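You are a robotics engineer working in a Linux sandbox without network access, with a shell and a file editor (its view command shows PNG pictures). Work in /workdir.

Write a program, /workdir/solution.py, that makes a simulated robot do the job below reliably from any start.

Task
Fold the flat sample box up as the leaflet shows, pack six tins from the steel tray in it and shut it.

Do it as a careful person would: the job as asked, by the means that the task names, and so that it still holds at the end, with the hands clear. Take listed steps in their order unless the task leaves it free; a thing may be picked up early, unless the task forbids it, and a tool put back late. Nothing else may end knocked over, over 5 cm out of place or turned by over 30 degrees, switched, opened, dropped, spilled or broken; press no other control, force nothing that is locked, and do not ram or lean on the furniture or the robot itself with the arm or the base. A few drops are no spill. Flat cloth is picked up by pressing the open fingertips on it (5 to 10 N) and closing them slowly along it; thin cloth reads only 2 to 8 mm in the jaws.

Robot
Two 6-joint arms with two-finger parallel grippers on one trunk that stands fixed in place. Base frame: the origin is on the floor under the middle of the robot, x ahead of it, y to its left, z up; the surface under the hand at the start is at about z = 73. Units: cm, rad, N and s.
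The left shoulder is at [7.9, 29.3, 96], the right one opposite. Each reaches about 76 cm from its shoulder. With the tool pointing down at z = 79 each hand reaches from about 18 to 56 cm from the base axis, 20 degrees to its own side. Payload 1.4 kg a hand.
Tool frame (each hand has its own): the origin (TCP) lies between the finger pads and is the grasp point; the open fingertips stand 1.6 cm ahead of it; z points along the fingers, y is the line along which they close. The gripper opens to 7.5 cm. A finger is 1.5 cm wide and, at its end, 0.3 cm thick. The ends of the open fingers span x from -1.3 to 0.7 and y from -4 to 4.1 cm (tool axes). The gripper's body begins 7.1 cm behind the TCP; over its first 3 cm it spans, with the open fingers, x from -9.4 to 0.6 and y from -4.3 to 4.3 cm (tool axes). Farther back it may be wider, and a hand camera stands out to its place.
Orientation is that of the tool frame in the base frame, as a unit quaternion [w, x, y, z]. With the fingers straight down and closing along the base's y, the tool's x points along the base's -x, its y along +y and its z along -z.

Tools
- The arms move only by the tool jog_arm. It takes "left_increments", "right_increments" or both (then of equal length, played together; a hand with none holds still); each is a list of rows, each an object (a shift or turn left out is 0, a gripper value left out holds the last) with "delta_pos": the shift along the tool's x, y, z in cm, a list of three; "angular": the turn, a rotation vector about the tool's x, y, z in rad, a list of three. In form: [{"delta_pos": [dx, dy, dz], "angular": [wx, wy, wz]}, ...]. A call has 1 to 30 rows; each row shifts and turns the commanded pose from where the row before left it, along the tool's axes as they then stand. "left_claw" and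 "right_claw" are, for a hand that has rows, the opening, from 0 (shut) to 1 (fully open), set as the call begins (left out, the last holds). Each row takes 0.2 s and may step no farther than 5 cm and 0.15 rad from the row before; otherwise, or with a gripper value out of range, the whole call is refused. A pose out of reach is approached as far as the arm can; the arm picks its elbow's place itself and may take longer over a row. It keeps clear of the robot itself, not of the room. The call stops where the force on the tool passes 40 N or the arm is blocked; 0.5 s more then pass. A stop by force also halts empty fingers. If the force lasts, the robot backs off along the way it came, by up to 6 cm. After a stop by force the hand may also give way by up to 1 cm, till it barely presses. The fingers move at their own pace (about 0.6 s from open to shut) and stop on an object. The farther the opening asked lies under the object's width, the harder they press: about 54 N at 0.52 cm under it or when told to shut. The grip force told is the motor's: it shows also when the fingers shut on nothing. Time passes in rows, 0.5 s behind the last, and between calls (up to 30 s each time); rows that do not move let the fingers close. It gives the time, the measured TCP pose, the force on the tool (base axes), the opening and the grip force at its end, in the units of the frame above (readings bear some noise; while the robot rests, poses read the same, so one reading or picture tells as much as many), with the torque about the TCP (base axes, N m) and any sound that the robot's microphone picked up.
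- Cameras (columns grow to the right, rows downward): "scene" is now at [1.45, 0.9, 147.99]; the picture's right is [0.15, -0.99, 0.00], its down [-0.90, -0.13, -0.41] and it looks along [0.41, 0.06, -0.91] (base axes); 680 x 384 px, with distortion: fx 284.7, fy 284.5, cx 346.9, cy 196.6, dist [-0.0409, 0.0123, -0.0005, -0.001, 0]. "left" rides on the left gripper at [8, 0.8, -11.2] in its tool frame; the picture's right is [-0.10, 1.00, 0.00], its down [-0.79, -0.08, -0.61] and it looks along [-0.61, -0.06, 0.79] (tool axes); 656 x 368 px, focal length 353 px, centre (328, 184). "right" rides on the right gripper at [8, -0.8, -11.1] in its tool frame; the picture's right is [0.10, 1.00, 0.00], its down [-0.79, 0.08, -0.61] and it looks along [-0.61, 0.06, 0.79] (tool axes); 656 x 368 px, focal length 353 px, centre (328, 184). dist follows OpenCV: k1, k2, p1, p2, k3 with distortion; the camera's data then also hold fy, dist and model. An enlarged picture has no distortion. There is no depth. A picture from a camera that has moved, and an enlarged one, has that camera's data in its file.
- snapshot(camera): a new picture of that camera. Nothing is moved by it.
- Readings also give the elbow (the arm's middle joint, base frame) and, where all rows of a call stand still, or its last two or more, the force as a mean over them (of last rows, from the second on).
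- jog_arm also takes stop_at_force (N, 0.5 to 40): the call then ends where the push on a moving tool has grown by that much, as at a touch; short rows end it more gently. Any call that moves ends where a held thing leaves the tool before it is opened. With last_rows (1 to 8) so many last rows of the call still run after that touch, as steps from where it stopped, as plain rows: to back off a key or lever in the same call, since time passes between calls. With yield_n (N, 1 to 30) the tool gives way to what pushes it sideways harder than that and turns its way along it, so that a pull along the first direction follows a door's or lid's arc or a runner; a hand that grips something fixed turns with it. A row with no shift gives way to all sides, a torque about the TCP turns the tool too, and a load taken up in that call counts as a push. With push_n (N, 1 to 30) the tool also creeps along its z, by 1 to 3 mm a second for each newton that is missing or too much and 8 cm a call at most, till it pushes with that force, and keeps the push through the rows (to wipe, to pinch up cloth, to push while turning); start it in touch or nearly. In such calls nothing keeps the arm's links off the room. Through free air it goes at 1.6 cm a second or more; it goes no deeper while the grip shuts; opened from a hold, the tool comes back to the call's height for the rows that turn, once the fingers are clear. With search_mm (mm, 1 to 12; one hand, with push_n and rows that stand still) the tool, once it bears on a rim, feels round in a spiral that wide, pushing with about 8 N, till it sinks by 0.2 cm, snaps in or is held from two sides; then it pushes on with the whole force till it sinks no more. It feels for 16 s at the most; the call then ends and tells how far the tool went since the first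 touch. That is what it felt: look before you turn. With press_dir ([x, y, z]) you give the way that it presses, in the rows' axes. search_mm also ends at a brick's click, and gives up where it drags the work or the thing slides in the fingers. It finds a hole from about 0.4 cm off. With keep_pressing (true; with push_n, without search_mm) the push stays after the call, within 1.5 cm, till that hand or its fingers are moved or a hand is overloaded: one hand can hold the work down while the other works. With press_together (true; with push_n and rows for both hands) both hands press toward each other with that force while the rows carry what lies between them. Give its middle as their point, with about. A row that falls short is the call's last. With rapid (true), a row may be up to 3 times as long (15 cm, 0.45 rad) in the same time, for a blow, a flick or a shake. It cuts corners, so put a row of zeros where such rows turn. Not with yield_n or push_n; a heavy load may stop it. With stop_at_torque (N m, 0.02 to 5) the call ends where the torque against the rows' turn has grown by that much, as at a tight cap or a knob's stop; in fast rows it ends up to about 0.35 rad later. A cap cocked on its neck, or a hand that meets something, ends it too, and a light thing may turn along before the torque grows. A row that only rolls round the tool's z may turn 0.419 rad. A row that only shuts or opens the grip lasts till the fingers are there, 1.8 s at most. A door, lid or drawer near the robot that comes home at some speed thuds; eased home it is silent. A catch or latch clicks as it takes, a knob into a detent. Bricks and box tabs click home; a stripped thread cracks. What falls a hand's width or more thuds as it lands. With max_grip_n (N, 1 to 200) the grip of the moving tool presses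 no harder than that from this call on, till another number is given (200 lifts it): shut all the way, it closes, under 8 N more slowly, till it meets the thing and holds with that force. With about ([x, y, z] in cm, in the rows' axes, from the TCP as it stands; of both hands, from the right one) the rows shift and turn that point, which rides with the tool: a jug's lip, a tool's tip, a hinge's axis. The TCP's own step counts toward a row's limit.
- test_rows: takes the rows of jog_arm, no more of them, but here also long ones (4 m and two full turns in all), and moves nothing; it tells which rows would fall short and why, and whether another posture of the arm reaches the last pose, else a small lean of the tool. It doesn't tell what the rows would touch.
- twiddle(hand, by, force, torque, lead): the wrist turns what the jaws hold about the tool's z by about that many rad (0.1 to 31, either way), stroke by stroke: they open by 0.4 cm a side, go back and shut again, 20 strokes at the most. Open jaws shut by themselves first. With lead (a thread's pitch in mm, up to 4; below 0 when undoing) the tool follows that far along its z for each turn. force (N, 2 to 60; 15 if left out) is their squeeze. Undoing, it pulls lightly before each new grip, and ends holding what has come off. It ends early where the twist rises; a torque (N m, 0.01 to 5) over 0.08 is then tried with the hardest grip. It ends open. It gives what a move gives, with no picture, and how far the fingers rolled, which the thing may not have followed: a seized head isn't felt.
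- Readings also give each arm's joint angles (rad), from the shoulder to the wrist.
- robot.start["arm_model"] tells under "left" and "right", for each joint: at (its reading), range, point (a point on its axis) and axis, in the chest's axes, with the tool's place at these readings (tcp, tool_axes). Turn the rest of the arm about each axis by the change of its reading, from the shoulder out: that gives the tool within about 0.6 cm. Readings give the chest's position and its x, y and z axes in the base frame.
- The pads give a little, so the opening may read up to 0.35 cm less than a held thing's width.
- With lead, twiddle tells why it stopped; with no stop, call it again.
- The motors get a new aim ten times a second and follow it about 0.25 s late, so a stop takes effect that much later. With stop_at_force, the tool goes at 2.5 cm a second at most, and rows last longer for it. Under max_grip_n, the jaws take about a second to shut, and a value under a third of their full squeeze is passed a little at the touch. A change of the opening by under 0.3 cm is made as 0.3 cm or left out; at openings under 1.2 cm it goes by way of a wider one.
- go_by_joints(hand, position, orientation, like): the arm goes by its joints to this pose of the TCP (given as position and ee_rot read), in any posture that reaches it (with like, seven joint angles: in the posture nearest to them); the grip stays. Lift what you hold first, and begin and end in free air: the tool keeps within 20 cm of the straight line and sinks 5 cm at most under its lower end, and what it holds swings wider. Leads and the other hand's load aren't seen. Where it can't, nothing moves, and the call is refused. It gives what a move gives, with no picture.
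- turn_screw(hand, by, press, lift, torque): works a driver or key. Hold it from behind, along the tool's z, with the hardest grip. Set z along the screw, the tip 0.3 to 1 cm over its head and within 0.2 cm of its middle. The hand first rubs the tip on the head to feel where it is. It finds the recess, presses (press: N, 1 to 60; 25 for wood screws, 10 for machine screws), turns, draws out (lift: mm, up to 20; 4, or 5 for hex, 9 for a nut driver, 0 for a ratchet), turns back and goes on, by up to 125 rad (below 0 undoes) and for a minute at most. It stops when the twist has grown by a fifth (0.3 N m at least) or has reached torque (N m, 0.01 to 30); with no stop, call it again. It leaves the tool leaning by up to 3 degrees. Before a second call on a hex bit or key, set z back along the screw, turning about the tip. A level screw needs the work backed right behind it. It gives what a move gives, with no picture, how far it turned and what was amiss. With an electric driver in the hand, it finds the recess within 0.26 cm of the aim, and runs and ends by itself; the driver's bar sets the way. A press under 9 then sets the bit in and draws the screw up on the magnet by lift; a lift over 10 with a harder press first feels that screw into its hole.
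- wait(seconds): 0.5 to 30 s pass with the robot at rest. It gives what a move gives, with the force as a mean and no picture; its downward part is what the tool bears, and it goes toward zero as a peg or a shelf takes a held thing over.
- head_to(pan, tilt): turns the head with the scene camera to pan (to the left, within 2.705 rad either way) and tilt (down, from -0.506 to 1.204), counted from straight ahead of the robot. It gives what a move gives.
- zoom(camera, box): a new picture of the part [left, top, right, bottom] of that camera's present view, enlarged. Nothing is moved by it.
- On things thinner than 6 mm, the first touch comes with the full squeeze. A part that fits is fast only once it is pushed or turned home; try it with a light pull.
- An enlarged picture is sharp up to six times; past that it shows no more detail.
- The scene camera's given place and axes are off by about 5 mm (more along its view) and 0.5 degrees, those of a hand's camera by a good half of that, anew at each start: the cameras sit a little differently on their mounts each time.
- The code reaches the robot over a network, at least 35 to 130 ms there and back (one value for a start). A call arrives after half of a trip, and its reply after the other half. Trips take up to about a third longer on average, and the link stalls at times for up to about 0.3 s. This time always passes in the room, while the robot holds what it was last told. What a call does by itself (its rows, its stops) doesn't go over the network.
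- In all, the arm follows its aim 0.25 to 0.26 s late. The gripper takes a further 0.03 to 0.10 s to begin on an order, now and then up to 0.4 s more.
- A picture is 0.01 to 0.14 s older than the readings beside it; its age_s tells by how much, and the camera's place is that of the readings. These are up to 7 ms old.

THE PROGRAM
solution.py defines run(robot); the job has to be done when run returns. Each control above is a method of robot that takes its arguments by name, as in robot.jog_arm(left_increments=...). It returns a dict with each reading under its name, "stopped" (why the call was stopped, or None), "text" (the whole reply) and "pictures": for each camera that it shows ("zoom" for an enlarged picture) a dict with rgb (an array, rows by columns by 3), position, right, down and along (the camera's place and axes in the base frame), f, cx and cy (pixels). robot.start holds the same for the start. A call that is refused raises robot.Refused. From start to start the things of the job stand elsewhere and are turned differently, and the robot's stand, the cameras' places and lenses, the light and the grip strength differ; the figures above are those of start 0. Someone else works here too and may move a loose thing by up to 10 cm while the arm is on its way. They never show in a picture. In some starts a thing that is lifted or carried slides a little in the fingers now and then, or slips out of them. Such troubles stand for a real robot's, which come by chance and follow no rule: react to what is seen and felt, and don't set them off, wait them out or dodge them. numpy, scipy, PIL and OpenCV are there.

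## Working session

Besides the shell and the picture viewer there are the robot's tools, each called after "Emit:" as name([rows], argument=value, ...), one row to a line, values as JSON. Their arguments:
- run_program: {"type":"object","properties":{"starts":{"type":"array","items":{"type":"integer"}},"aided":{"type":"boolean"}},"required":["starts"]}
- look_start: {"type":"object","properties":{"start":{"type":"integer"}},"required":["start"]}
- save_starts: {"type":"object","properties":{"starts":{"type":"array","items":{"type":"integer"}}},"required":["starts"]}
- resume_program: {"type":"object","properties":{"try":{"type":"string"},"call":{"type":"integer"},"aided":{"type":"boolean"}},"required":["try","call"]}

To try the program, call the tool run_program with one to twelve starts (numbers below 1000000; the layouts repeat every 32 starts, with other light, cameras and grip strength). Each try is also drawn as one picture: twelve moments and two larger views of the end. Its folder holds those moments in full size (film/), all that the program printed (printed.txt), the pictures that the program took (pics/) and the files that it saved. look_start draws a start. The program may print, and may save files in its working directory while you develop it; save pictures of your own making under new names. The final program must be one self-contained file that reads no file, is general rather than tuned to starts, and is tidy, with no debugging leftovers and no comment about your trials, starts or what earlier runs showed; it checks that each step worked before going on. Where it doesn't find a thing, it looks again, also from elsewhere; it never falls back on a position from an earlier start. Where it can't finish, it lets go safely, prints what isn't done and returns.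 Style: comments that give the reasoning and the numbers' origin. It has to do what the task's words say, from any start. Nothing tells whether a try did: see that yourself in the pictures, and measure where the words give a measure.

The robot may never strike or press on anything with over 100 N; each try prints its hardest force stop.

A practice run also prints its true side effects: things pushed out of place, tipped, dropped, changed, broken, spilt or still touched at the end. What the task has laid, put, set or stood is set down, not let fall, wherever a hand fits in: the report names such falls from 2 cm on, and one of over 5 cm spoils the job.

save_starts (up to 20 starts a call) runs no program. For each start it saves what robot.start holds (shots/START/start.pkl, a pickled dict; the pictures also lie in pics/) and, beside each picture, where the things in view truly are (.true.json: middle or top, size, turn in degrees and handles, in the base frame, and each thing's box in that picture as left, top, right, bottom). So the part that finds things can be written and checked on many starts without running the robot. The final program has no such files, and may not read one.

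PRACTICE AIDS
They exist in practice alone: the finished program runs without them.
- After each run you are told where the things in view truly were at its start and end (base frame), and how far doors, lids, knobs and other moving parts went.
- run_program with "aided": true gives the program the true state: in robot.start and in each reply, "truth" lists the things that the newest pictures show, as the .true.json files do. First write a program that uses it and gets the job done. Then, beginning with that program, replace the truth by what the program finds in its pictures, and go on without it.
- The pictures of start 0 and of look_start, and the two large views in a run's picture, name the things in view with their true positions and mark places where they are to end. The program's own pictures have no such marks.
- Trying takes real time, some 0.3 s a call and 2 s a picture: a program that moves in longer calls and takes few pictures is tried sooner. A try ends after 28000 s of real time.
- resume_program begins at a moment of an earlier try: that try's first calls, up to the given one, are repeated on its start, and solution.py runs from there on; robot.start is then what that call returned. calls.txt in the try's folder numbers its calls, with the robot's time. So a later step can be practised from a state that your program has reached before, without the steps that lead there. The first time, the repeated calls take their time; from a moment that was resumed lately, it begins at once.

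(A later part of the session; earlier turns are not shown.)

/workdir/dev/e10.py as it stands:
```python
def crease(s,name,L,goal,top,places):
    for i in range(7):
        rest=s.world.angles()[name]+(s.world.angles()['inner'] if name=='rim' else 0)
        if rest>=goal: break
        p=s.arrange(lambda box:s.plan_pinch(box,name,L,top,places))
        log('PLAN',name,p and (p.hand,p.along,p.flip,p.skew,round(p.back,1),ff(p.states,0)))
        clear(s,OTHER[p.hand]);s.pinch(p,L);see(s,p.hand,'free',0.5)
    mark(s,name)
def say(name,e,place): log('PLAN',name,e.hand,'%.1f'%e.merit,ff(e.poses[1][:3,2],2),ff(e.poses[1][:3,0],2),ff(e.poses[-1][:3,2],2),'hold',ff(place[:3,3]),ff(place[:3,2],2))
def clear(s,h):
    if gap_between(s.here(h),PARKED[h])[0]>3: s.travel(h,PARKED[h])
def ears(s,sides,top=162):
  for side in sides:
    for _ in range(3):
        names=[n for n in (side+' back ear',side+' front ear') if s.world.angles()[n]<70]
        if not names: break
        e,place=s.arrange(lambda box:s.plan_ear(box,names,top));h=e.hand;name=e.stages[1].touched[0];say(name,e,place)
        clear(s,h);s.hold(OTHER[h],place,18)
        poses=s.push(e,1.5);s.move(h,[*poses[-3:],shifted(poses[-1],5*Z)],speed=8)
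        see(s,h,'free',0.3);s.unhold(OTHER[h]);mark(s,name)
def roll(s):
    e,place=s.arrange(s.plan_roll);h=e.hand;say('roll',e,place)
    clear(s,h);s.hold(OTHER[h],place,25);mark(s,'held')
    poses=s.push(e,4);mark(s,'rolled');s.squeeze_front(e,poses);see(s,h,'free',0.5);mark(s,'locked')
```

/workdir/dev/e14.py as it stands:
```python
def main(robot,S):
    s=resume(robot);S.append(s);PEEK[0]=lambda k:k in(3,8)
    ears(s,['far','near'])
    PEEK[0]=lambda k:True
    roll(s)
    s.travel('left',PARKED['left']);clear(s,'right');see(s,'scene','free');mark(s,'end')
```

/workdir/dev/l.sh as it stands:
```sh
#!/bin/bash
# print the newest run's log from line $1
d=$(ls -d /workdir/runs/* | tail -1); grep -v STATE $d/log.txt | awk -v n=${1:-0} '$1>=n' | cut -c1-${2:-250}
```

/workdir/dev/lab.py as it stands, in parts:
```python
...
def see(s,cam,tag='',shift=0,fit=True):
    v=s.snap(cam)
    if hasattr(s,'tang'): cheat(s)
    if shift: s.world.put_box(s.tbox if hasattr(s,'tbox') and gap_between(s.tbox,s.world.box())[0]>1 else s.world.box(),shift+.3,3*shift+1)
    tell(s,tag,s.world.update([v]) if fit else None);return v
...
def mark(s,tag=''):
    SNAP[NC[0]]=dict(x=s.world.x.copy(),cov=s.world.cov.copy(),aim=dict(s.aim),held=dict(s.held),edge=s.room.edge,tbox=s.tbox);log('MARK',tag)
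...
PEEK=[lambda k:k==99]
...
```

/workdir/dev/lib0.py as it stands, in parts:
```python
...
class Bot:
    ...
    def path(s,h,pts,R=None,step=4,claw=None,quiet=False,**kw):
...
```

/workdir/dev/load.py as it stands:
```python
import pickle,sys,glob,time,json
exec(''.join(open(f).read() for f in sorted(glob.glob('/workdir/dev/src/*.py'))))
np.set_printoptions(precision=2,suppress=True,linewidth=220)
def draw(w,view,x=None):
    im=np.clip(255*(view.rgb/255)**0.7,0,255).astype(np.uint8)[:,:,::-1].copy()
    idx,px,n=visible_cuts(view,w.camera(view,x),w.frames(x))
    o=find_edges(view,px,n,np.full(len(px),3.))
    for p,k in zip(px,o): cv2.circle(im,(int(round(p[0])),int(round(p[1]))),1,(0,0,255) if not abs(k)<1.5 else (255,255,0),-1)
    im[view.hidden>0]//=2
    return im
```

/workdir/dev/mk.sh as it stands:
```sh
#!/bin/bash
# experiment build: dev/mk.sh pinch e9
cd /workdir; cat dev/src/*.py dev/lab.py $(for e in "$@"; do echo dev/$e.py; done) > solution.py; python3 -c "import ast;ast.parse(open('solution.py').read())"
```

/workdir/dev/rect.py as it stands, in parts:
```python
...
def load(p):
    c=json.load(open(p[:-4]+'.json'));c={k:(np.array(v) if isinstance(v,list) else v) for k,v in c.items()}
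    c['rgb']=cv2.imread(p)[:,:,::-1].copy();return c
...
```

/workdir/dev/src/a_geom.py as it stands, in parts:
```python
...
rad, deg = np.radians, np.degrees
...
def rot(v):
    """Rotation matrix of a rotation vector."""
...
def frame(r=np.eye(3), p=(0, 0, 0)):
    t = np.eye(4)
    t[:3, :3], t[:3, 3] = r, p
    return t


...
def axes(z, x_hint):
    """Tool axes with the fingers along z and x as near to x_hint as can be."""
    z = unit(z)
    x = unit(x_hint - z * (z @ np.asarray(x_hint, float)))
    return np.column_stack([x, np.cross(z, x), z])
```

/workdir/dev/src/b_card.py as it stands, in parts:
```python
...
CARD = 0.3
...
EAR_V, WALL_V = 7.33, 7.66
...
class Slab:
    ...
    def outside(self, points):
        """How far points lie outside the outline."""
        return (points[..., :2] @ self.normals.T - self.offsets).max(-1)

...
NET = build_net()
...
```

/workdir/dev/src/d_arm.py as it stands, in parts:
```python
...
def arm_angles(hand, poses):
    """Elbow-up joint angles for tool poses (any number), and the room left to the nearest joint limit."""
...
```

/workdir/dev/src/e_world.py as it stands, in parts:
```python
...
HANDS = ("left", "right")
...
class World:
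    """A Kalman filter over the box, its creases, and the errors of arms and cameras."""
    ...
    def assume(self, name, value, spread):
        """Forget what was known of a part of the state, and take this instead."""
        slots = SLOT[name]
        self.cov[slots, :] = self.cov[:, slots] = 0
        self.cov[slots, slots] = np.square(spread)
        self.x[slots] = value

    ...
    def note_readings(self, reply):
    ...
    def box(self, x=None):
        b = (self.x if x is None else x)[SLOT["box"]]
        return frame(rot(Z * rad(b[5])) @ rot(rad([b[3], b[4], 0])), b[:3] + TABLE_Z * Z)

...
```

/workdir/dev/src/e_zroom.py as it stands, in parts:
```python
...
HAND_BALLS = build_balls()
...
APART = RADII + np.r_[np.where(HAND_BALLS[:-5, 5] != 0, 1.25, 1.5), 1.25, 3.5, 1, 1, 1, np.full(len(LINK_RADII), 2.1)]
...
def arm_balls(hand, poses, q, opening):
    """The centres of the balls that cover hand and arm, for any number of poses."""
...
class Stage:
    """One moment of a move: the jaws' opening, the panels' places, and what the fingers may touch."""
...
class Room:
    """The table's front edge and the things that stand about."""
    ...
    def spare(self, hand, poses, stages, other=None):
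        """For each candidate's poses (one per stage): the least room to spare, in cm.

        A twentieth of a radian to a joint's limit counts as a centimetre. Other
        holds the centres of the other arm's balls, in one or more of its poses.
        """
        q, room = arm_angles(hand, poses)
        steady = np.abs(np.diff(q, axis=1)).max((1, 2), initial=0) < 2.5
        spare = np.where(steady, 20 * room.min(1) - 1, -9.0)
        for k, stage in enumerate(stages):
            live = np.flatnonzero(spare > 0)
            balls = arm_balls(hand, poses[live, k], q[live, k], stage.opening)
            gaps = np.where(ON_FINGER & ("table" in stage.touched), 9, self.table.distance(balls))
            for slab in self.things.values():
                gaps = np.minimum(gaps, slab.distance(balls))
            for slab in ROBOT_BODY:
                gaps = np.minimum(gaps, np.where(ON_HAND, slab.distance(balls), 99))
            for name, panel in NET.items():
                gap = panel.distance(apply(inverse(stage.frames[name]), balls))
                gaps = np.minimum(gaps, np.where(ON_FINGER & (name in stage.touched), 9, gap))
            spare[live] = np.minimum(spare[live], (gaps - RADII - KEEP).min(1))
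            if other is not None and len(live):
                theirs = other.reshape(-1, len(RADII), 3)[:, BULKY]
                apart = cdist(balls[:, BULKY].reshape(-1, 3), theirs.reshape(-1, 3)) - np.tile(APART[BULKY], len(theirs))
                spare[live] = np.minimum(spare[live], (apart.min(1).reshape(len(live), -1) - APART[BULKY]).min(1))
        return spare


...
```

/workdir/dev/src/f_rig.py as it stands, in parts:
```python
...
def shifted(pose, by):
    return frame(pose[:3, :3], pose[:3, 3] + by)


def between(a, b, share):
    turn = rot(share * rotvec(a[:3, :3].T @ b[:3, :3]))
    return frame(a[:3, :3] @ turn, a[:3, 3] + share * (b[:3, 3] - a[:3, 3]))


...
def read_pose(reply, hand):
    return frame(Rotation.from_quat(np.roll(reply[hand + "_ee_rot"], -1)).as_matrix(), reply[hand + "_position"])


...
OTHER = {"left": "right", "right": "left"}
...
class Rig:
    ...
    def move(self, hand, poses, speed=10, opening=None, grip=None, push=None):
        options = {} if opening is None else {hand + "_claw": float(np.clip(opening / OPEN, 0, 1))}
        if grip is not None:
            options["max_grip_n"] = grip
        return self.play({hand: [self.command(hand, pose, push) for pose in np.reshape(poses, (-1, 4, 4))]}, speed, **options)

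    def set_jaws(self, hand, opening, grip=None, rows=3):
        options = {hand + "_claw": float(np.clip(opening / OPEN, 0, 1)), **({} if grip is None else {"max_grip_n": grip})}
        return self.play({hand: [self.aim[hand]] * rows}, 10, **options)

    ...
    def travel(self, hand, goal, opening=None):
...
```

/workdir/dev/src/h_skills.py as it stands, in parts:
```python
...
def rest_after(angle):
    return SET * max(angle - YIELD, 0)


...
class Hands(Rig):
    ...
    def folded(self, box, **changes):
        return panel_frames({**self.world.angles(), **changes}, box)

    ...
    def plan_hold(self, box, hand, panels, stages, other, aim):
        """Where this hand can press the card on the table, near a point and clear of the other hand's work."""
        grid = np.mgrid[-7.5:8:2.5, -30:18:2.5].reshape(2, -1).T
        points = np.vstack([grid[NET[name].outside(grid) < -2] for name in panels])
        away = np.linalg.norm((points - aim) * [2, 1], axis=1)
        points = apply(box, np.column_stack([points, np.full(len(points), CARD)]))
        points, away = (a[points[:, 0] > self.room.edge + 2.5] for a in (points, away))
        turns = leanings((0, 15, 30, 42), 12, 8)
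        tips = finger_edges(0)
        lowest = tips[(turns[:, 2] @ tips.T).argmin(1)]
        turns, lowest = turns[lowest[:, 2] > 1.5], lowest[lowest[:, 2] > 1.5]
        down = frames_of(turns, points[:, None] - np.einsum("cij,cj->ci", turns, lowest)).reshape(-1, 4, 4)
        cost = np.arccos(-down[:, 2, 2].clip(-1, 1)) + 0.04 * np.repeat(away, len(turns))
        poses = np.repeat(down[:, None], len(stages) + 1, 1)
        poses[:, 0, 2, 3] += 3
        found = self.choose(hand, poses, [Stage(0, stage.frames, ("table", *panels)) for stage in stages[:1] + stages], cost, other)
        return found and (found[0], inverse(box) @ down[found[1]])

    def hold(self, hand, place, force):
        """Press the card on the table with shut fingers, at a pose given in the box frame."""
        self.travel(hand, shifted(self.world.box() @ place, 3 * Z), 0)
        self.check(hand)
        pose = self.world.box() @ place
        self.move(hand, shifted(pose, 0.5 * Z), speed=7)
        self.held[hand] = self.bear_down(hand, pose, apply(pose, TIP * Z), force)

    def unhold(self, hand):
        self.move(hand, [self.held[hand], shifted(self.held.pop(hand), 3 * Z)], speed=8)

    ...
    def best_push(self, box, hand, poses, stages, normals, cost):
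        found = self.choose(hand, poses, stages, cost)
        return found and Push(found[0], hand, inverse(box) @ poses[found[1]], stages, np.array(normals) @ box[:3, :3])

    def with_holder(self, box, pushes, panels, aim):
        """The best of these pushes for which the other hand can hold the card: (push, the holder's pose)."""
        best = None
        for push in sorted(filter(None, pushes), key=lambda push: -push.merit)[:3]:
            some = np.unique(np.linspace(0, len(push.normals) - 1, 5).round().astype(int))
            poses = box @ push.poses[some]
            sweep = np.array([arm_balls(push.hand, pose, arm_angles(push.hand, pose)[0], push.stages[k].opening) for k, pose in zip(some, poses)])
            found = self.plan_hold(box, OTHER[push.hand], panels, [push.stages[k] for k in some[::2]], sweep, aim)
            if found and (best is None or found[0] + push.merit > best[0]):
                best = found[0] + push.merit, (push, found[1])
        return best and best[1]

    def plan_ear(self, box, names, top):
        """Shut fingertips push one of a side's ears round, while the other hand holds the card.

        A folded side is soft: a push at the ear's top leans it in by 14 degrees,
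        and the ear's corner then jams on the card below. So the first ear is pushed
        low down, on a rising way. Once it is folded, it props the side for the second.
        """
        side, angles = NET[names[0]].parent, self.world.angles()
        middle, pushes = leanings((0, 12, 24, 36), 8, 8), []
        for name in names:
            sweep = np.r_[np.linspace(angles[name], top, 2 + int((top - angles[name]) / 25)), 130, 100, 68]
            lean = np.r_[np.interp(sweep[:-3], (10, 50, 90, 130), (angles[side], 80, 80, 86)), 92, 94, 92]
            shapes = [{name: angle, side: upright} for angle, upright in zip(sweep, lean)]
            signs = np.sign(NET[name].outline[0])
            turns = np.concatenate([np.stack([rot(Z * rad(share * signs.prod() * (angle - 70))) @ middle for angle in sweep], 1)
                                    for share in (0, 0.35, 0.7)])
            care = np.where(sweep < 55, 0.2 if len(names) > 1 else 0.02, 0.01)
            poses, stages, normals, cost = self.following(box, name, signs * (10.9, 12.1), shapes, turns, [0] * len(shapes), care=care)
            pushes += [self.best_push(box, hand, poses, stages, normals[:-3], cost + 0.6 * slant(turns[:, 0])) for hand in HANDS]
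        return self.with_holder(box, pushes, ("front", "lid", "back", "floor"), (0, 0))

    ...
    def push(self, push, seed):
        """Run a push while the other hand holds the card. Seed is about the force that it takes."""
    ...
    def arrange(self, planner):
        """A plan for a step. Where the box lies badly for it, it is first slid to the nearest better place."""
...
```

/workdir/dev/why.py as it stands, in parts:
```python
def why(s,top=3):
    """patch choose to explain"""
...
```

```bash
cd /workdir && python3 - <<'E'
p='dev/src/h_skills.py';s=open(p).read()
new='''    def plan_turn(self, box, side, top):
        """One hand takes either ear of a side by its faces from above and turns it about its crease.

        A folded side is soft: a mere push on an ear leans it in by 14 degrees, and the
        ear's corner then jams on the card below. The grip keeps it leaning out.
        """
        angles, pushes = self.world.angles(), []
        options = [(flip, skew) for flip in (1, -1) for skew in (0, 12, -12, 24, -24)]
        cost = np.array([abs(skew) / 30 + 0.1 * flip for flip, skew in options])
        openings = [2.6] * 2 + [CARD] * 7 + [2.0] * 2
        for name in (side + " back ear", side + " front ear"):
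            signs, after = np.sign(NET[name].outline[0]), rest_after(top) - 3
            shapes = [{}] * 2 + [{side: min(angles[side], 83), name: angle} for angle in np.linspace(angles[name], top, 7)[1:]]
            shapes += [{side: 86, name: (top + after) / 2}] + [{side: 86, name: after}] * 2
            frames = [self.folded(box, **shape) for shape in shapes]
            # With the fingers' slanted edges toward the crease, the grip lies farther out on the ear.
            grips = np.array([frame(axes(-signs[0] * X, flip * signs[1] * Y) @ rot(Y * rad(skew)),
                                    [*(signs * (13.5, EAR_V + 3.6 + 0.9 * flip)), CARD / 2]) for flip, skew in options])
            poses = np.stack([at[name] @ grips for at in frames], 1)
            for k in (0, -1):
                poses[:, k, :3, 3] += 3.8 * signs[0] * frames[k][name][:3, 0]
            stages = [Stage(opening, at, (name, side)) for opening, at in zip(openings, frames)]
            pushes += [self.best_push(box, hand, poses, stages, [Z] * len(stages), cost) for hand in HANDS]
        return self.with_holder(box, pushes, ("front", "lid", "back", "floor"), (0, 0))

    def turn_ear(self, plan):
        hand = plan.hand
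        self.travel(hand, self.world.box() @ plan.poses[0], plan.stages[0].opening)
        self.check(hand)
        poses = self.world.box() @ plan.poses
        self.move(hand, poses[:2], speed=7)
        self.set_jaws(hand, 0, 30, rows=5)
        self.peek(hand, 30)
        self.move(hand, poses[2:4], speed=8)
        self.peek(hand, 31)
        self.move(hand, poses[4:-3], speed=8)
        self.peek(hand, 32)
        self.move(hand, poses[-3:-1], speed=10)
        self.set_jaws(hand, plan.stages[-1].opening, rows=2)
        self.move(hand, poses[-1], speed=10)

'''
s=s.replace("    def plan_ear(",new+"    def plan_ear(")
open(p,'w').write(s)
E
cat > dev/plan2.py <<'E'
import sys;sys.path.insert(0,'dev')
from load import *
exec(open('dev/why.py').read())
class R: start=pickle.load(open('shots/10/start.pkl','rb'))
def ff(v,n=1): return ','.join('%.*f'%(n,x) for x in np.ravel(v))
s=Hands(R);s.room=Room(25,{})
for k,v in dict(near=86,far=86,rim=12.3,inner=10).items(): s.world.assume(k,v,1)
E=['far back ear','near back ear','far front ear','near front ear']
for n in E: s.world.assume(n,-14,1)
for side in ('far','near'):
 for top in (160,115):
  print(side,top)
  for x in (37,41,45):
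   row='';t=time.time()
   for yaw in (30,5,-30):
    for y in (-28,-22,-15,-8):
        p=s.plan_turn(frame(rot(Z*rad(yaw)),[x,y,73]),side,top);row+=' %s'%(p[0].hand[0]+p[0].stages[1].touched[0].split()[1][0]+'%+.1f'%p[0].merit if p else '  .   ')
    row+=' |'
   print(x,row,'%.1f s'%(time.time()-t))
E
python3 dev/plan2.py
```

```text
far 160
37    .      .      .    rb+0.6 | rb+0.1 rb+0.6 rb+0.6 rb+0.6 | rb+0.6 rb+0.6 rb+0.7 rb+0.3 | 4.4 s
41    .    rf+0.7 rf+0.7   .    | rf+0.7 rb+0.6 rb+0.6 rb+0.6 | rb+0.6 rb+0.6 rb+0.7 rb+0.5 | 3.3 s
45  rf+0.7 rf+0.7   .      .    | rf+0.6 rb-0.0   .      .    | rb+0.6 rb+0.6 rb+0.7 rb+0.7 | 1.9 s
far 115
37    .      .    lf+0.7 lf+0.7 | rb+0.1 rb+0.6 rb+0.6 rb+0.6 | rb+0.6 rb+0.6 rb+0.7 rb+0.7 | 4.6 s
41    .      .      .    lf+0.7 | rb-0.2 rb+0.6 rb+0.6 rb+0.6 | rb+0.6 rb+0.6 rb+0.7 rb+0.7 | 4.0 s
45    .      .      .    lf-0.6 | rb-0.4 rb-0.1   .      .    | rb+0.6 rb+0.6 rb+0.7 rb+0.7 | 2.4 s
near 160
37  rb+1.0 rb+1.0 rb+1.0 rb+0.9 | rb+0.5 rb+0.5 rb+0.5 rb+0.5 |   .      .      .    lf+0.9 | 2.6 s
41  rb+1.0 rb+1.0 rb+1.0 rb+1.0 | rb+1.0 rb+0.9 rb+0.9 rb+0.5 |   .      .    lf+0.2 lf+0.9 | 5.7 s
45  rb+1.0 rb+1.0 rb+1.0 rb+1.0 | rb+1.0 rb+0.9 rb+0.9 rb+0.7 | rb-0.6   .    lb+0.0 lf+0.9 | 8.7 s
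near 115
37  rb+1.0 rb+1.0 rb+1.0 rb+0.9 | rb+0.5 rb+0.5 rb+0.5 rb+0.5 |   .      .    lf-0.1 lf+0.9 | 5.7 s
41  rb+1.0 rb+1.0 rb+1.0 rb+1.0 | rb+1.0 rb+0.9 rb+0.9 rb+0.5 |   .      .    lf+0.2 lf+0.9 | 7.5 s
45  rb+1.0 rb+1.0 rb+1.0 rb+1.0 | rb+1.0 rb+0.9 rb+0.9 rb+0.7 | rb-0.6   .    lb-0.1 lf+0.9 | 10.7 s
```

```bash
cd /workdir && python3 - <<'E'
p='dev/e10.py';s=open(p).read()
a=s.index('def ears(');b=s.index('def roll(')
s=s[:a]+'''def ears(s,sides,top=162):
  for side in sides:
    for _ in range(3):
        names=[n for n in (side+' back ear',side+' front ear') if s.world.angles()[n]<70]
        if not names: break
        e,place=s.arrange((lambda box:s.plan_ear(box,names,top)) if len(names)==1 else lambda box:s.plan_turn(box,side,top));h=e.hand;name=e.stages[1].touched[0];say(name,e,place)
        clear(s,h);s.hold(OTHER[h],place,18)
        if len(names)==1: poses=s.push(e,1.5);s.move(h,[*poses[-3:],shifted(poses[-1],5*Z)],speed=8)
        else: s.turn_ear(e)
        see(s,h,'free',0.3);s.unhold(OTHER[h]);mark(s,name)
'''+s[b:]
open(p,'w').write(s)
E
sed -i 's/k in(3,8)/k in(3,8,30,31,32)/' dev/e14.py; dev/mk.sh resume e10 e14
```

```text
(no output)
```

Emit:
resume_program(try="036_start10", call=277, aided=true)

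```text
start 10: the program crashed; ended at 388 s after 15 calls; force stops 0; side effects: sample box front is still touched; sample box left back ear is still touched; sample box left side is still touched; picture: runs/038_start10/film.png
truly, at the start (base frame, cm): flat sample box middle [38.3, -23.4, 73.1], turned -177.0 degrees; tin middle [41.4, 8.4, 74.5], turned 61.0 degrees; flat sample box inside top [38.3, -23.5, 73.3], turned -177.0 degrees; tin middle [51.5, 12.2, 74.5], turned 38.0 degrees; tin middle [37.7, 18.5, 74.5], turned 130.0 degrees; tin middle [48.3, 5.3, 74.5], turned 15.0 degrees; tin middle [44.6, 15.3, 74.5], turned 84.0 degrees; tin middle [34.5, 11.6, 74.5], turned 107.0 degrees; flat sample box front wall middle [37.8, -13.3, 73.1], turned to -0.0 degrees (shut 90.0, open 0.0); flat sample box wall top middle [37.7, -10.5, 73.1], turned to -0.0 degrees (shut 90.0, open 0.0); flat sample box inner wall middle [37.5, -7.7, 73.1], turned to -0.0 degrees (shut 90.0, open 0.0); flat sample box right front ear middle [25.7, -13.8, 73.1], turned to -0.0 degrees (shut 90.0, open 0.0); flat sample box right side middle [26.2, -24.0, 73.1], turned to 0.0 degrees (shut 90.0, open 0.0); flat sample box left front ear middle [49.9, -12.5, 73.1], turned to -0.0 degrees (shut 90.0, open 0.0); flat sample box left side middle [50.4, -22.8, 73.1], turned to 0.0 degrees (shut 90.0, open 0.0); flat sample box back wall middle [38.8, -33.5, 73.1], turned to -0.0 degrees (shut 90.0, open 0.0)
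truly, at the end (base frame, cm): flat sample box middle [37.8, -25.9, 73.1], turned -175.0 degrees; flat sample box inside top [37.8, -26.0, 73.3], turned -175.0 degrees; tin middle [44.6, 15.3, 74.5], turned 84.0 degrees; flat sample box front wall middle [36.9, -15.8, 73.1], turned to -0.1 degrees (shut 90.0, open 0.0); flat sample box left back ear middle [46.7, -30.1, 75.8], turned to 147.5 degrees (shut 90.0, open 0.0); flat sample box wall top middle [36.6, -13.0, 73.2], turned to 7.3 degrees (shut 90.0, open 0.0); flat sample box left side middle [47.7, -24.9, 75.6], turned to 82.3 degrees (shut 90.0, open 0.0); flat sample box inner wall middle [36.4, -10.4, 74.1], turned to 13.5 degrees (shut 90.0, open 0.0); flat sample box right front ear middle [26.7, -16.6, 75.6], turned to -1.1 degrees (shut 90.0, open 0.0); flat sample box back wall middle [38.7, -36.0, 73.1], turned to 0.0 degrees (shut 90.0, open 0.0); flat sample box right side middle [27.7, -26.8, 75.6], turned to 79.4 degrees (shut 90.0, open 0.0); flat sample box left lid wing middle [50.7, -44.8, 73.2], turned to 0.1 degrees (shut 90.0, open 0.0); flat sample box lid middle [39.6, -45.5, 73.2], turned to -0.0 degrees (shut 90.0, open 0.0); flat sample box right back ear middle [28.6, -36.8, 75.5], turned to -1.1 degrees (shut 90.0, open 0.0); flat sample box right lid wing middle [28.6, -46.8, 73.2], turned to 0.1 degrees (shut 90.0, open 0.0); flat sample box lid flap middle [40.5, -54.6, 73.2], turned to 0.0 degrees (shut 90.0, open 0.0)
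truly, parts that move: flat sample box front wall turns from 90 (shut) to 0 (open) degrees: -0 at the start, -0.1 to -0 on the way, -0.1 at the end; flat sample box wall top turns from 90 (shut) to 0 (open) degrees: -0 at the start, -0 to 7.3 on the way, 7.3 at the end; flat sample box inner wall turns from 90 (shut) to 0 (open) degrees: -0 at the start, -0 to 13.5 on the way, 13.5 at the end; flat sample box right front ear turns from 90 (shut) to 0 (open) degrees: -0 at the start, -1.1 to -0 on the way, -1.1 at the end; flat sample box right side turns from 90 (shut) to 0 (open) degrees: 0 at the start, 0 to 79.4 on the way, 79.4 at the end; flat sample box left front ear turns from 90 (shut) to 0 (open) degrees: -0 at the start, -13.7 to -0 on the way, -13.7 at the end; flat sample box left side turns from 90 (shut) to 0 (open) degrees: 0 at the start, 0 to 86.8 on the way, 82.3 at the end; flat sample box back wall turns from 90 (shut) to 0 (open) degrees: -0 at the start, -0.1 to -0 on the way, 0 at the end
Traceback (most recent call last):
  File "solution.py", line 1416, in run
    try: main(robot,S)
         ~~~~^^^^^^^^^
  File "solution.py", line 1449, in main
    ears(s,['far','near'])
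    ~~~~^^^^^^^^^^^^^^^^^^
  File "solution.py", line 1441, in ears
    else: s.turn_ear(e)
          ~~~~~~~~~~^^^
  File "solution.py", line 1201, in turn_ear
    self.move(hand, poses[4:-3], speed=8)
    ~~~~~~~~~^^^^^^^^^^^^^^^^^^^^^^^^^^^^
  File "solution.py", line 852, in move
    return self.play({hand: [self.command(hand, pose, push) for pose in np.reshape(poses, (-1, 4, 4))]}, speed, **options)
           ~~~~~~~~~^^^^^^^^^^^^^^^^^^^^^^^^^^^^^^^^^^^^^^^^^^^^^^^^^^^^^^^^^^^^^^^^^^^^^^^^^^^^^^^^^^^^^^^^^^^^^^^^^^^^^^
  File "solution.py", line 1371, in play
    try: return _play(s,paths,speed,**kw)
                ~~~~~^^^^^^^^^^^^^^^^^^^^
  File "solution.py", line 845, in play
    raise Trouble(reply["stopped"] or "a pose was out of reach")
<run_path>.Trouble: a pose was out of reach
```

```bash
cd /workdir; dev/l.sh 277 260 | grep -E "PLAN|PEEK|free|TEXT|MARK" | sed "s/ front ear/F/g;s/ back ear/B/g;s/'//g"
```

```text
277 PLAN farB right 0.5 -0.06,-0.00,-1.00 0.25,-0.97,-0.02 -0.07,-0.00,-1.00 hold -0.6,10.2,1.9 -0.02,-0.26,-0.97
289 PEEK 37.8,-25.9,5.0 {farB: -14.8, rim: 7.3, inner: 13.5, far: 86.8}
291 PEEK 37.8,-25.9,5.0 {farB: 43.1, rim: 7.3, inner: 13.5, far: 83.4}
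292 TEXT [right hand out of reach, approached as far as the arm can: row 16 (row 16: the arm would meet the other arm; short by 0.5 cm and 0.122 rad)]
```

```bash
cd /workdir && python3 - <<'E'
p='dev/src/h_skills.py';s=open(p).read()
s=s.replace('''            some = np.unique(np.linspace(0, len(push.normals) - 1, 5).round().astype(int))
            poses = box @ push.poses[some]
            sweep = np.array([arm_balls(push.hand, pose, arm_angles(push.hand, pose)[0], push.stages[k].opening) for k, pose in zip(some, poses)])
            found = self.plan_hold(box, OTHER[push.hand], panels, [push.stages[k] for k in some[::2]], sweep, aim)
''','''            stages = push.stages[:len(push.normals) + 2]
            sweep = np.array([arm_balls(push.hand, pose, arm_angles(push.hand, pose)[0], stage.opening)
                              for pose, stage in zip(box @ push.poses, stages)])
            found = self.plan_hold(box, OTHER[push.hand], panels, stages[::(len(stages) - 1) // 2], sweep, aim)
''')
open(p,'w').write(s)
p='dev/src/e_zroom.py';s=open(p).read()
s=s.replace('''            if other is not None and len(live):
''','''            if other is not None and len(live) and (k == 0 or np.ptp(poses[live, k - 1:k + 1], axis=1).any()):
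''')
open(p,'w').write(s)
E
python3 - <<'E'
import sys;sys.path.insert(0,'/workdir/dev')
from load import *
rec=pickle.load(open('/workdir/runs/038_start10/rec.pkl','rb'));r=rec[-1][1]
w=World();w.note_readings(r)
b={h:arm_balls(h,read_pose(r,h),w.joints[h],w.opening[h]) for h in HANDS}
d=cdist(b['left'],b['right'])-APART[:,None]-APART[None]
i,j=np.unravel_index(d.argmin(),d.shape);print(d.min(),i,j,len(HAND_BALLS),HAND_BALLS[min(i,len(HAND_BALLS)-1)],HAND_BALLS[min(j,len(HAND_BALLS)-1)])
E
dev/mk.sh resume e10 e14
```

```text
-1.4973305652227173 107 108 111 [ -4.4   0.  -16.6   4.3   1.5   0. ] [  8.1   0.  -12.4   3.5   1.2   0. ]
```

Emit:
resume_program(try="036_start10", call=277, aided=true)

```text
start 10: the program crashed; ended at 552 s after 138 calls; force stops 1, the hardest at 47 N; side effects: sample box is still touched; sample box inner is still touched; picture: runs/039_start10/film.png
truly, at the start (base frame, cm): flat sample box middle [38.3, -23.4, 73.1], turned -177.0 degrees; tin middle [41.4, 8.4, 74.5], turned 61.0 degrees; flat sample box inside top [38.3, -23.5, 73.3], turned -177.0 degrees; tin middle [51.5, 12.2, 74.5], turned 38.0 degrees; tin middle [37.7, 18.5, 74.5], turned 130.0 degrees; tin middle [48.3, 5.3, 74.5], turned 15.0 degrees; tin middle [44.6, 15.3, 74.5], turned 84.0 degrees; tin middle [34.5, 11.6, 74.5], turned 107.0 degrees; flat sample box front wall middle [37.8, -13.3, 73.1], turned to -0.0 degrees (shut 90.0, open 0.0); flat sample box wall top middle [37.7, -10.5, 73.1], turned to -0.0 degrees (shut 90.0, open 0.0); flat sample box inner wall middle [37.5, -7.7, 73.1], turned to -0.0 degrees (shut 90.0, open 0.0); flat sample box right front ear middle [25.7, -13.8, 73.1], turned to -0.0 degrees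 (shut 90.0, open 0.0); flat sample box right side middle [26.2, -24.0, 73.1], turned to 0.0 degrees (shut 90.0, open 0.0); flat sample box left front ear middle [49.9, -12.5, 73.1], turned to -0.0 degrees (shut 90.0, open 0.0); flat sample box left side middle [50.4, -22.8, 73.1], turned to 0.0 degrees (shut 90.0, open 0.0); flat sample box back wall middle [38.8, -33.5, 73.1], turned to -0.0 degrees (shut 90.0, open 0.0)
truly, at the end (base frame, cm): flat sample box middle [37.9, -27.0, 73.1], turned -177.0 degrees; flat sample box inside top [37.9, -27.2, 73.3], turned -177.0 degrees; flat sample box wall top middle [37.5, -20.6, 78.2], turned to 33.4 degrees (shut 90.0, open 0.0); flat sample box inner wall middle [37.7, -23.2, 78.6], turned to 41.8 degrees (shut 90.0, open 0.0); flat sample box front wall middle [37.5, -19.8, 75.6], turned to 101.7 degrees (shut 90.0, open 0.0); flat sample box right back ear middle [30.6, -35.2, 76.3], turned to 81.8 degrees (shut 90.0, open 0.0); flat sample box back wall middle [38.5, -37.1, 73.2], turned to 0.3 degrees (shut 90.0, open 0.0); flat sample box right side middle [27.5, -27.6, 75.5], turned to 71.9 degrees (shut 90.0, open 0.0); flat sample box left front ear middle [46.4, -21.5, 76.0], turned to 144.8 degrees (shut 90.0, open 0.0); flat sample box right front ear middle [28.8, -22.6, 76.0], turned to 143.5 degrees (shut 90.0, open 0.0); flat sample box left back ear middle [46.2, -34.4, 76.3], turned to 77.7 degrees (shut 90.0, open 0.0); flat sample box left side middle [48.3, -26.4, 75.5], turned to 72.0 degrees (shut 90.0, open 0.0); flat sample box lid middle [39.1, -46.7, 73.2], turned to -0.4 degrees (shut 90.0, open 0.0); flat sample box right lid wing middle [28.1, -47.7, 73.2], turned to 0.2 degrees (shut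 90.0, open 0.0); flat sample box left lid wing middle [50.2, -46.3, 73.2], turned to 0.2 degrees (shut 90.0, open 0.0); flat sample box lid flap middle [39.7, -55.8, 73.2], turned to 0.0 degrees (shut 90.0, open 0.0)
truly, parts that move: flat sample box front wall turns from 90 (shut) to 0 (open) degrees: -0 at the start, -0.1 to 104.2 on the way, 101.7 at the end; flat sample box wall top turns from 90 (shut) to 0 (open) degrees: -0 at the start, -0 to 33.7 on the way, 33.4 at the end; flat sample box inner wall turns from 90 (shut) to 0 (open) degrees: -0 at the start, -0 to 42 on the way, 41.8 at the end; flat sample box right front ear turns from 90 (shut) to 0 (open) degrees: -0 at the start, -1.1 to 153.9 on the way, 143.5 at the end; flat sample box right side turns from 90 (shut) to 0 (open) degrees: 0 at the start, 0 to 92 on the way, 71.9 at the end; flat sample box left front ear turns from 90 (shut) to 0 (open) degrees: -0 at the start, -13.7 to 144.8 on the way, 144.8 at the end; flat sample box left side turns from 90 (shut) to 0 (open) degrees: 0 at the start, 0 to 86.7 on the way, 72 at the end; flat sample box back wall turns from 90 (shut) to 0 (open) degrees: -0 at the start, -0.1 to 0.7 on the way, 0.3 at the end
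Traceback (most recent call last):
  File "solution.py", line 1416, in run
    try: main(robot,S)
         ~~~~^^^^^^^^^
  File "solution.py", line 1451, in main
    roll(s)
    ~~~~^^^
  File "solution.py", line 1446, in roll
    poses=s.push(e,4);mark(s,'rolled');s.squeeze_front(e,poses);see(s,h,'free',0.5);mark(s,'locked')
                                       ~~~~~~~~~~~~~~~^^^^^^^^^
  File "solution.py", line 1285, in squeeze_front
    self.steer({hand: poses[k]}, 4, **{claw: push.stages[k].opening / OPEN}, max_grip_n=30)
    ~~~~~~~~~~^^^^^^^^^^^^^^^^^^^^^^^^^^^^^^^^^^^^^^^^^^^^^^^^^^^^^^^^^^^^^^^^^^^^^^^^^^^^^
  File "solution.py", line 903, in steer
    return self.play(paths, speed, **options)
           ~~~~~~~~~^^^^^^^^^^^^^^^^^^^^^^^^^
  File "solution.py", line 1371, in play
    try: return _play(s,paths,speed,**kw)
                ~~~~~^^^^^^^^^^^^^^^^^^^^
  File "solution.py", line 845, in play
    raise Trouble(reply["stopped"] or "a pose was out of reach")
<run_path>.Trouble: stopped in row 3 (left hand): the force on the tool passed its limit at 47 N (the readings are from after the stop); the commanded pose is now the measured one
```

```bash
cd /workdir; cat > dev/g.sh <<'E'
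#!/bin/bash
/workdir/dev/l.sh ${1:-0} 400 | grep -E "PLAN|PEEK|free|TEXT|MARK|NOTE${2:+|$2}" | sed "s/ front ear/F/g;s/ back ear/B/g;s/'//g;s/: /=/g;s/, / /g" | cut -c1-250
E
chmod +x dev/g.sh; dev/g.sh 277
```

```text
277 PLAN farB right 0.5 -0.06,-0.00,-1.00 0.25,-0.97,-0.02 -0.07,-0.00,-1.00 hold -0.5,9.8,2.0 0.11,-0.24,-0.97
289 PEEK 37.8,-25.9,5.0 {farB=-14.6 rim=7.3 inner=13.5 farF=-13.7 far=86.7}
291 PEEK 37.8,-25.9,5.0 {farB=43.1 rim=7.3 inner=13.5 far=83.4 farF=-13.7}
293 PEEK 37.7,-25.8,4.0 {farB=149.1 rim=7.3 far=81.7 inner=13.5 farF=-13.7}
297 LOOK free True 88/92 box 36.9,-25.8,0.0,-0.0,0.0,4.7 true 37.7,-25.8,4.0 {rim=(7 7.3) inner=(14 13.5) far=(86 85.5) farF=(-14 -13.7) farB=(78 77.9) near=(80 None)}
298 MARK farB
298 PLAN farF left -0.6 0.38,-0.45,-0.81 -0.91,-0.02,-0.42 0.38,-0.45,-0.81 hold -0.4,-9.5,1.9 0.00,0.00,-1.00
311 PEEK 37.7,-25.9,4.0 {farF=21.0 farB=77.9 inner=13.5 rim=7.3}
317 PEEK 37.7,-25.9,4.0 {farF=126.4 far=81.1 farB=77.9 rim=7.3}
320 LOOK free True 75/94 box 37.3,-25.6,0.0,0.0,-0.0,5.3 true 37.7,-25.9,4.0 {rim=(7 7.3) inner=(14 13.5) far=(86 None) farF=(73 72.3) farB=(79 77.9) near=(80 None)}
321 MARK farF
321 PLAN nearB right 0.6 0.18,0.21,-0.96 -0.02,0.98,0.21 -0.14,0.02,-0.99 hold -2.2,10.5,2.0 0.21,-0.45,-0.87
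333 PEEK 37.7,-26.1,4.0 {rim=7.3 inner=13.5 near=78.6}
335 PEEK 37.7,-26.1,4.0 {nearB=52.2 rim=7.3 inner=13.5 near=79.2}
337 PEEK 37.7,-26.1,4.0 {nearB=157.7 rim=7.3 near=77.0 inner=13.5 farF=72.2}
341 LOOK free True 55/63 box 37.0,-26.1,-0.0,0.0,0.0,4.6 true 37.7,-26.1,4.0 {rim=(7 7.3) inner=(14 13.5) far=(80 None) farF=(72 72.2) farB=(78 None) near=(80 79.7) nearB=(82 82.0)}
342 MARK nearB
342 PLAN nearF left -0.5 -0.03,-0.41,-0.91 0.07,0.91,-0.41 -0.03,-0.41,-0.91 hold -0.6,-15.0,1.9 0.00,-0.00,-1.00
354 PEEK 37.7,-26.0,4.0 {nearF=26.2 rim=7.4 inner=13.5 nearB=82.0 farB=77.8}
362 PEEK 37.7,-26.1,4.0 {nearF=141.8 near=67.3 nearB=81.9 farB=77.8 rim=7.4}
364 LOOK free True 79/99 box 36.9,-26.0,0.0,-0.0,-0.0,4.7 true 37.7,-26.1,4.0 {rim=(7 7.4) inner=(14 13.5) far=(80 None) farF=(73 None) farB=(78 77.8) near=(80 None) nearF=(59 58.8) nearB=(83 81.9)}
365 MARK nearF
365 PLAN nearF left -0.2 -0.03,-0.41,-0.91 0.08,0.91,-0.41 -0.03,-0.41,-0.91 hold -0.6,-15.0,1.9 -0.00,0.00,-1.00
377 PEEK 37.7,-26.1,4.0 {nearF=97.2 rim=7.4 inner=13.5 nearB=81.9 near=73.5}
382 LOOK free True 79/97 box 37.0,-26.0,-0.0,-0.0,-0.0,4.8 true 37.7,-26.1,4.0 {rim=(7 7.4) inner=(14 13.5) far=(80 None) farF=(73 None) farB=(78 77.8) near=(68 None) nearF=(81 80.8) nearB=(82 81.9)}
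383 MARK nearF
383 PLAN roll left -1.7 0.21,-0.69,-0.69 -0.98,-0.15,-0.15 0.21,-0.27,-0.94 hold -3.1,-4.9,1.9 -0.00,0.00,-1.00
389 MARK held
394 PEEK 37.7,-26.1,4.0 {inner=25.8 rim=18.3 nearB=81.9 front=9.1 near=73.1 farF=72.1 farB=77.8}
396 PEEK 37.7,-26.1,4.0 {inner=24.5 rim=17.6 nearB=81.9 front=20.4 near=73.1 nearF=80.8 farF=72.1}
398 PEEK 37.7,-26.1,4.0 {inner=27.6 rim=20.0 nearB=81.9 front=43.7 near=73.1 nearF=80.8 farF=74.8}
400 PEEK 37.7,-26.1,4.0 {inner=27.6 rim=20.0 nearB=81.9 front=66.1 near=73.1 nearF=81.0 farF=82.3}
402 PEEK 37.7,-26.1,4.0 {inner=30.8 rim=21.7 nearB=81.9 front=84.5 near=73.1 nearF=88.3 farF=88.0}
406 PEEK 37.7,-26.1,4.0 {inner=22.8 rim=25.1 nearB=81.9 front=101.8 near=72.1 nearF=142.7 farF=137.4}
409 PEEK 37.7,-26.1,4.0 {rim=31.6 inner=40.7 front=102.8 nearB=81.8 near=70.3 farF=141.7 nearF=142.8}
412 PEEK 37.7,-26.1,4.0 {rim=33.5 inner=40.6 front=102.6 nearB=81.8 near=71.5 farF=144.0 nearF=144.8}
412 MARK rolled
414 PEEK 37.7,-26.1,4.0 {rim=33.7 inner=42.0 front=101.9 nearB=81.8 near=71.8 farF=144.4 nearF=145.2}
415 TEXT [stopped in row 3 (left hand)=the force on the tool passed its limit at 47 N (the readings are from after the stop); the commanded pose is now the measured one]
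```

```bash
cd /workdir
python3 - <<'E'
p='dev/src/h_skills.py';s=open(p).read()
s=s.replace('def plan_turn(self, box, side, top):','def plan_turn(self, box, name, top):')
s=s.replace('''        angles, pushes = self.world.angles(), []
        options = [(flip, skew) for flip in (1, -1) for skew in (0, 12, -12, 24, -24)]''','''        angles, pushes, side = self.world.angles(), [], NET[name].parent
        options = [(flip, skew) for flip in (1, -1) for skew in (0, 12, -12, 24, -24)]''')
s=s.replace('for name in (side + " back ear", side + " front ear"):','if True:')
s=s.replace('("front", "lid", "back", "floor"), (0, 0))','("inner", "front", "lid", "back", "floor"), (0, 0))')
s=s.replace("grid = np.mgrid[-7.5:8:2.5, -30:18:2.5].reshape(2, -1).T","grid = np.mgrid[-7.5:8:2.5, -29.8:18:2.5].reshape(2, -1).T").replace("outside(grid) < -2] for","outside(grid) < -1.5] for")
open(p,'w').write(s)
E
cat > dev/plan2.py <<'E'
import sys;sys.path.insert(0,'dev')
from load import *
exec(open('dev/why.py').read())
class R: start=pickle.load(open('shots/10/start.pkl','rb'))
s=Hands(R);s.room=Room(25,{})
for k,v in dict(near=84,far=84).items(): s.world.assume(k,v,1)
E=['far back ear','near back ear','far front ear','near front ear']
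for n in E: s.world.assume(n,-14,1)
print('yaw 30,15,0,-15; y -28,-23,-18,-12')
for n in E:
  print(n)
  for x in (37,40,43,46):
   row='';t=time.time()
   for yaw in (30,15,0,-15):
    for y in (-28,-23,-18,-12):
        p=s.plan_turn(frame(rot(Z*rad(yaw)),[x,y,73]),n,160);row+=' %s'%(p[0].hand[0]+'%+.1f'%p[0].merit if p else '  .  ')
    row+=' |'
   print(x,row,'%.1f s'%(time.time()-t))
  s.world.assume(n,80,1)
E
python3 dev/plan2.py
```

```text
yaw 30,15,0,-15; y -28,-23,-18,-12
far back ear
37    .     .     .   r+0.4 |   .   r+0.1 r+0.6 r+0.6 | r+0.5 r+0.6 r+0.6 r+0.6 | r+0.6 r+0.6 r+0.6 r+0.6 | 3.7 s
40    .     .     .   r-0.2 |   .     .   r+0.6 r+0.6 | r+0.6 r+0.6 r+0.6 r+0.6 | r+0.6 r+0.6 r+0.6 r+0.6 | 3.1 s
43    .     .     .     .   |   .     .   r+0.0   .   | r+0.6 r+0.6 r+0.6 r+0.6 | r+0.6 r+0.6 r+0.6 r+0.6 | 2.4 s
46    .     .     .     .   |   .     .     .     .   |   .     .     .     .   | r+0.6 r+0.6 r+0.6 r+0.6 | 1.3 s
near back ear
37  r+1.0 r+1.0 r+1.0 r+1.0 | r+0.9 r+0.9 r+0.9 r+0.9 | r+0.1 r+0.1 r+0.1 r+0.1 |   .     .     .     .   | 3.0 s
40  r+1.0 r+1.0 r+1.0 r+1.0 | r+1.0 r+1.0 r+1.0 r+0.9 | r+0.9 r+0.9 r+0.9 r+0.5 | r+0.2 r+0.2   .     .   | 3.6 s
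43  r+1.0 r+1.0 r+1.0 r+1.0 | r+1.0 r+1.0 r+1.0 r+0.9 | r+1.0 r+0.9 r+0.9 r+0.5 | r+0.9 r+0.9 r+0.1   .   | 4.1 s
46  r+1.0 r+1.0 r+1.0 r+1.0 | r+1.0 r+1.0 r+1.0 r+0.9 | r+1.0 r+0.9 r+0.9 r+0.9 | r+0.9 r+0.9 r+0.1   .   | 4.0 s
far front ear
37    .     .     .     .   |   .     .   r-0.5   .   | r+0.1   .     .     .   |   .     .     .     .   | 8.0 s
40    .     .     .     .   | r+0.7 r+0.7   .     .   |   .     .     .     .   |   .     .     .     .   | 5.7 s
43  r+0.7 r+0.7 r+0.7   .   | r+0.7 r+0.7   .     .   | r-0.3   .     .     .   |   .     .     .     .   | 3.8 s
46  r+0.7 r+0.7   .     .   | r+0.1   .     .     .   |   .     .     .     .   |   .     .     .     .   | 1.2 s
near front ear
37    .     .     .     .   |   .     .     .     .   | r+0.1 r+0.1 r+0.1 r+0.1 | r+0.9 r+0.9   .     .   | 8.2 s
40    .     .     .     .   | r+0.1 r+0.2 r+0.2 r+0.2 | r+0.9 r+0.9 r+0.9 r+0.9 |   .   r+0.9   .     .   | 10.6 s
43  r+0.7 r+0.8 r+0.8 r+0.8 | r+0.8 r+0.8 r+0.9 r+0.9 | r+0.9 r+0.9 r+0.9 r+0.9 |   .     .     .     .   | 11.0 s
46  r+0.4 r+0.8 r+0.8 r+0.8 | r+0.8 r+0.8 r+0.8 r+0.9 | r+0.9 r+0.9 r+0.9 r+0.9 |   .     .     .     .   | 10.3 s
```

```bash
cd /workdir && python3 - <<'E'
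p='dev/src/h_skills.py';s=open(p).read()
a=s.index('    def plan_turn(');b=s.index('    def turn_ear(')
new='''    def plan_turn(self, box, name, top):
        """One hand takes an ear by its faces from above and turns it about its crease.

        A folded side is soft: a mere push on an ear leans it in by 14 degrees, and the
        ear's corner then jams on the card below. The grip keeps the side as it stands.
        To spare the wrist's roll, the open jaws may come down turned ahead of the ear.
        """
        angles, side = self.world.angles(), NET[name].parent
        signs, after = np.sign(NET[name].outline[0]), rest_after(top) - 8
        options = [(flip, skew) for flip in (1, -1) for skew in (0, 12, -12, 24, -24)]
        # With the fingers' slanted edges toward the crease, the grip lies farther out on the ear.
        grips = np.array([frame(axes(-signs[0] * X, flip * signs[1] * Y) @ rot(Y * rad(skew)),
                                [*(signs * (13.5, EAR_V + 3.6 + 0.9 * flip)), CARD / 2]) for flip, skew in options])
        pushes = []
        for lead in (0, 18, 36):
            shapes = [{}] * 2 + [{side: min(angles[side], 84), name: angle} for angle in np.linspace(angles[name] + lead, top, 7)]
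            shapes += [{side: 86, name: (top + after) / 2}] + [{side: 86, name: after}] * 2
            frames = [self.folded(box, **shape) for shape in shapes]
            poses = np.stack([at[name] @ grips for at in frames], 1)
            poses[:, :2, :3, :3] = poses[:, 2:3, :3, :3]
            for k in (0, -1):
                poses[:, k, :3, 3] += 3.8 * signs[0] * frames[k][name][:3, 0]
            stages = [Stage(opening, at, (name, side)) for opening, at in zip([2.6 + lead / 18] * 2 + [CARD] * 8 + [2.0] * 2, frames)]
            cost = np.array([abs(skew) / 30 + 0.1 * flip + lead / 120 for flip, skew in options])
            pushes += [self.best_push(box, hand, poses, stages, [Z] * len(stages), cost) for hand in HANDS]
        return self.with_holder(box, pushes, ("inner", "front", "lid", "back", "floor"), (0, 0))

'''
s=s[:a]+new+s[b:]
s=s.replace('''        self.set_jaws(hand, 0, 30, rows=5)
        self.peek(hand, 30)
        self.move(hand, poses[2:4], speed=8)
        self.peek(hand, 31)
        self.move(hand, poses[4:-3], speed=8)
''','''        self.move(hand, [between(poses[1], poses[2], share) for share in (0.25, 0.5, 0.75, 1, 1)], opening=0, grip=30)
        self.peek(hand, 30)
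        self.move(hand, poses[3:-3], speed=8)
''')
open(p,'w').write(s)
E
python3 dev/plan2.py
```

```text
yaw 30,15,0,-15; y -28,-23,-18,-12
far back ear
37  r+0.3 r+0.4 r+0.4 r+0.4 | r+0.4 r+0.4 r+0.6 r+0.6 | r+0.5 r+0.6 r+0.6 r+0.6 | r+0.6 r+0.6 r+0.6 r+0.6 | 12.4 s
40  r+0.3 r+0.4 r+0.4 r-0.2 | r+0.4 r+0.4 r+0.6 r+0.6 | r+0.6 r+0.6 r+0.6 r+0.6 | r+0.6 r+0.6 r+0.6 r+0.6 | 10.3 s
43    .     .     .     .   |   .     .   r+0.0   .   | r+0.6 r+0.6 r+0.6 r+0.6 | r+0.6 r+0.6 r+0.6 r+0.6 | 6.5 s
46    .     .     .     .   |   .     .     .     .   |   .     .   r-0.9   .   | r+0.6 r+0.6 r+0.6 r+0.6 | 3.5 s
near back ear
37  r+1.0 r+1.0 r+1.0 r+1.0 | r+0.9 r+0.9 r+0.9 r+0.9 | r+0.4 r+0.4 r+0.4 r+0.4 | r-0.2 r-0.2 r-0.2 r-0.2 | 11.1 s
40  r+1.0 r+1.0 r+1.0 r+1.0 | r+1.0 r+1.0 r+1.0 r+0.9 | r+0.9 r+0.9 r+0.9 r+0.8 | r+0.4 r+0.4 r+0.3 r+0.2 | 11.4 s
43  r+1.0 r+1.0 r+1.0 r+1.0 | r+1.0 r+1.0 r+1.0 r+0.9 | r+1.0 r+0.9 r+0.9 r+0.8 | r+0.9 r+0.9 r+0.7 r+0.6 | 12.0 s
46  r+1.0 r+1.0 r+1.0 r+1.0 | r+1.0 r+1.0 r+1.0 r+0.9 | r+1.0 r+0.9 r+0.9 r+0.9 | r+0.9 r+0.9 r+0.7 r+0.6 | 12.2 s
far front ear
37    .     .     .     .   |   .     .   r-0.5   .   | r+0.6 r+0.4 r+0.5   .   | r+0.5 r+0.4 r+0.4   .   | 37.8 s
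40    .     .     .     .   | r+0.7 r+0.7 r+0.6   .   | r+0.6 r+0.5 r+0.2   .   | r+0.5 r-0.1   .     .   | 23.9 s
43  r+0.7 r+0.7 r+0.7   .   | r+0.6 r+0.7   .     .   | r-0.1   .     .     .   |   .     .     .     .   | 10.7 s
46  r+0.7 r+0.7   .     .   | r+0.1   .     .     .   |   .     .     .     .   |   .     .     .     .   | 3.8 s
near front ear
37    .     .     .     .   |   .   r-0.1 r-0.1   .   | r+0.4 r+0.4 r+0.1 r+0.4 | r+0.9 r+0.8 l+0.6 l+0.6 | 30.6 s
40  r+0.2 r+0.2 r+0.2 r+0.2 | r+0.2 r+0.3 r+0.3 r+0.4 | r+0.9 r+0.9 r+0.9 r+0.9 |   .   r+0.9 l+0.6 l+0.6 | 35.3 s
43  r+0.7 r+0.8 r+0.8 r+0.8 | r+0.8 r+0.8 r+0.9 r+0.9 | r+0.9 r+0.9 r+0.9 r+0.9 |   .     .     .   l+0.7 | 33.1 s
46  r+0.6 r+0.8 r+0.8 r+0.8 | r+0.8 r+0.8 r+0.8 r+0.9 |   .   r+0.9 r+0.9 r+0.9 |   .     .     .   l+0.7 | 25.3 s
```

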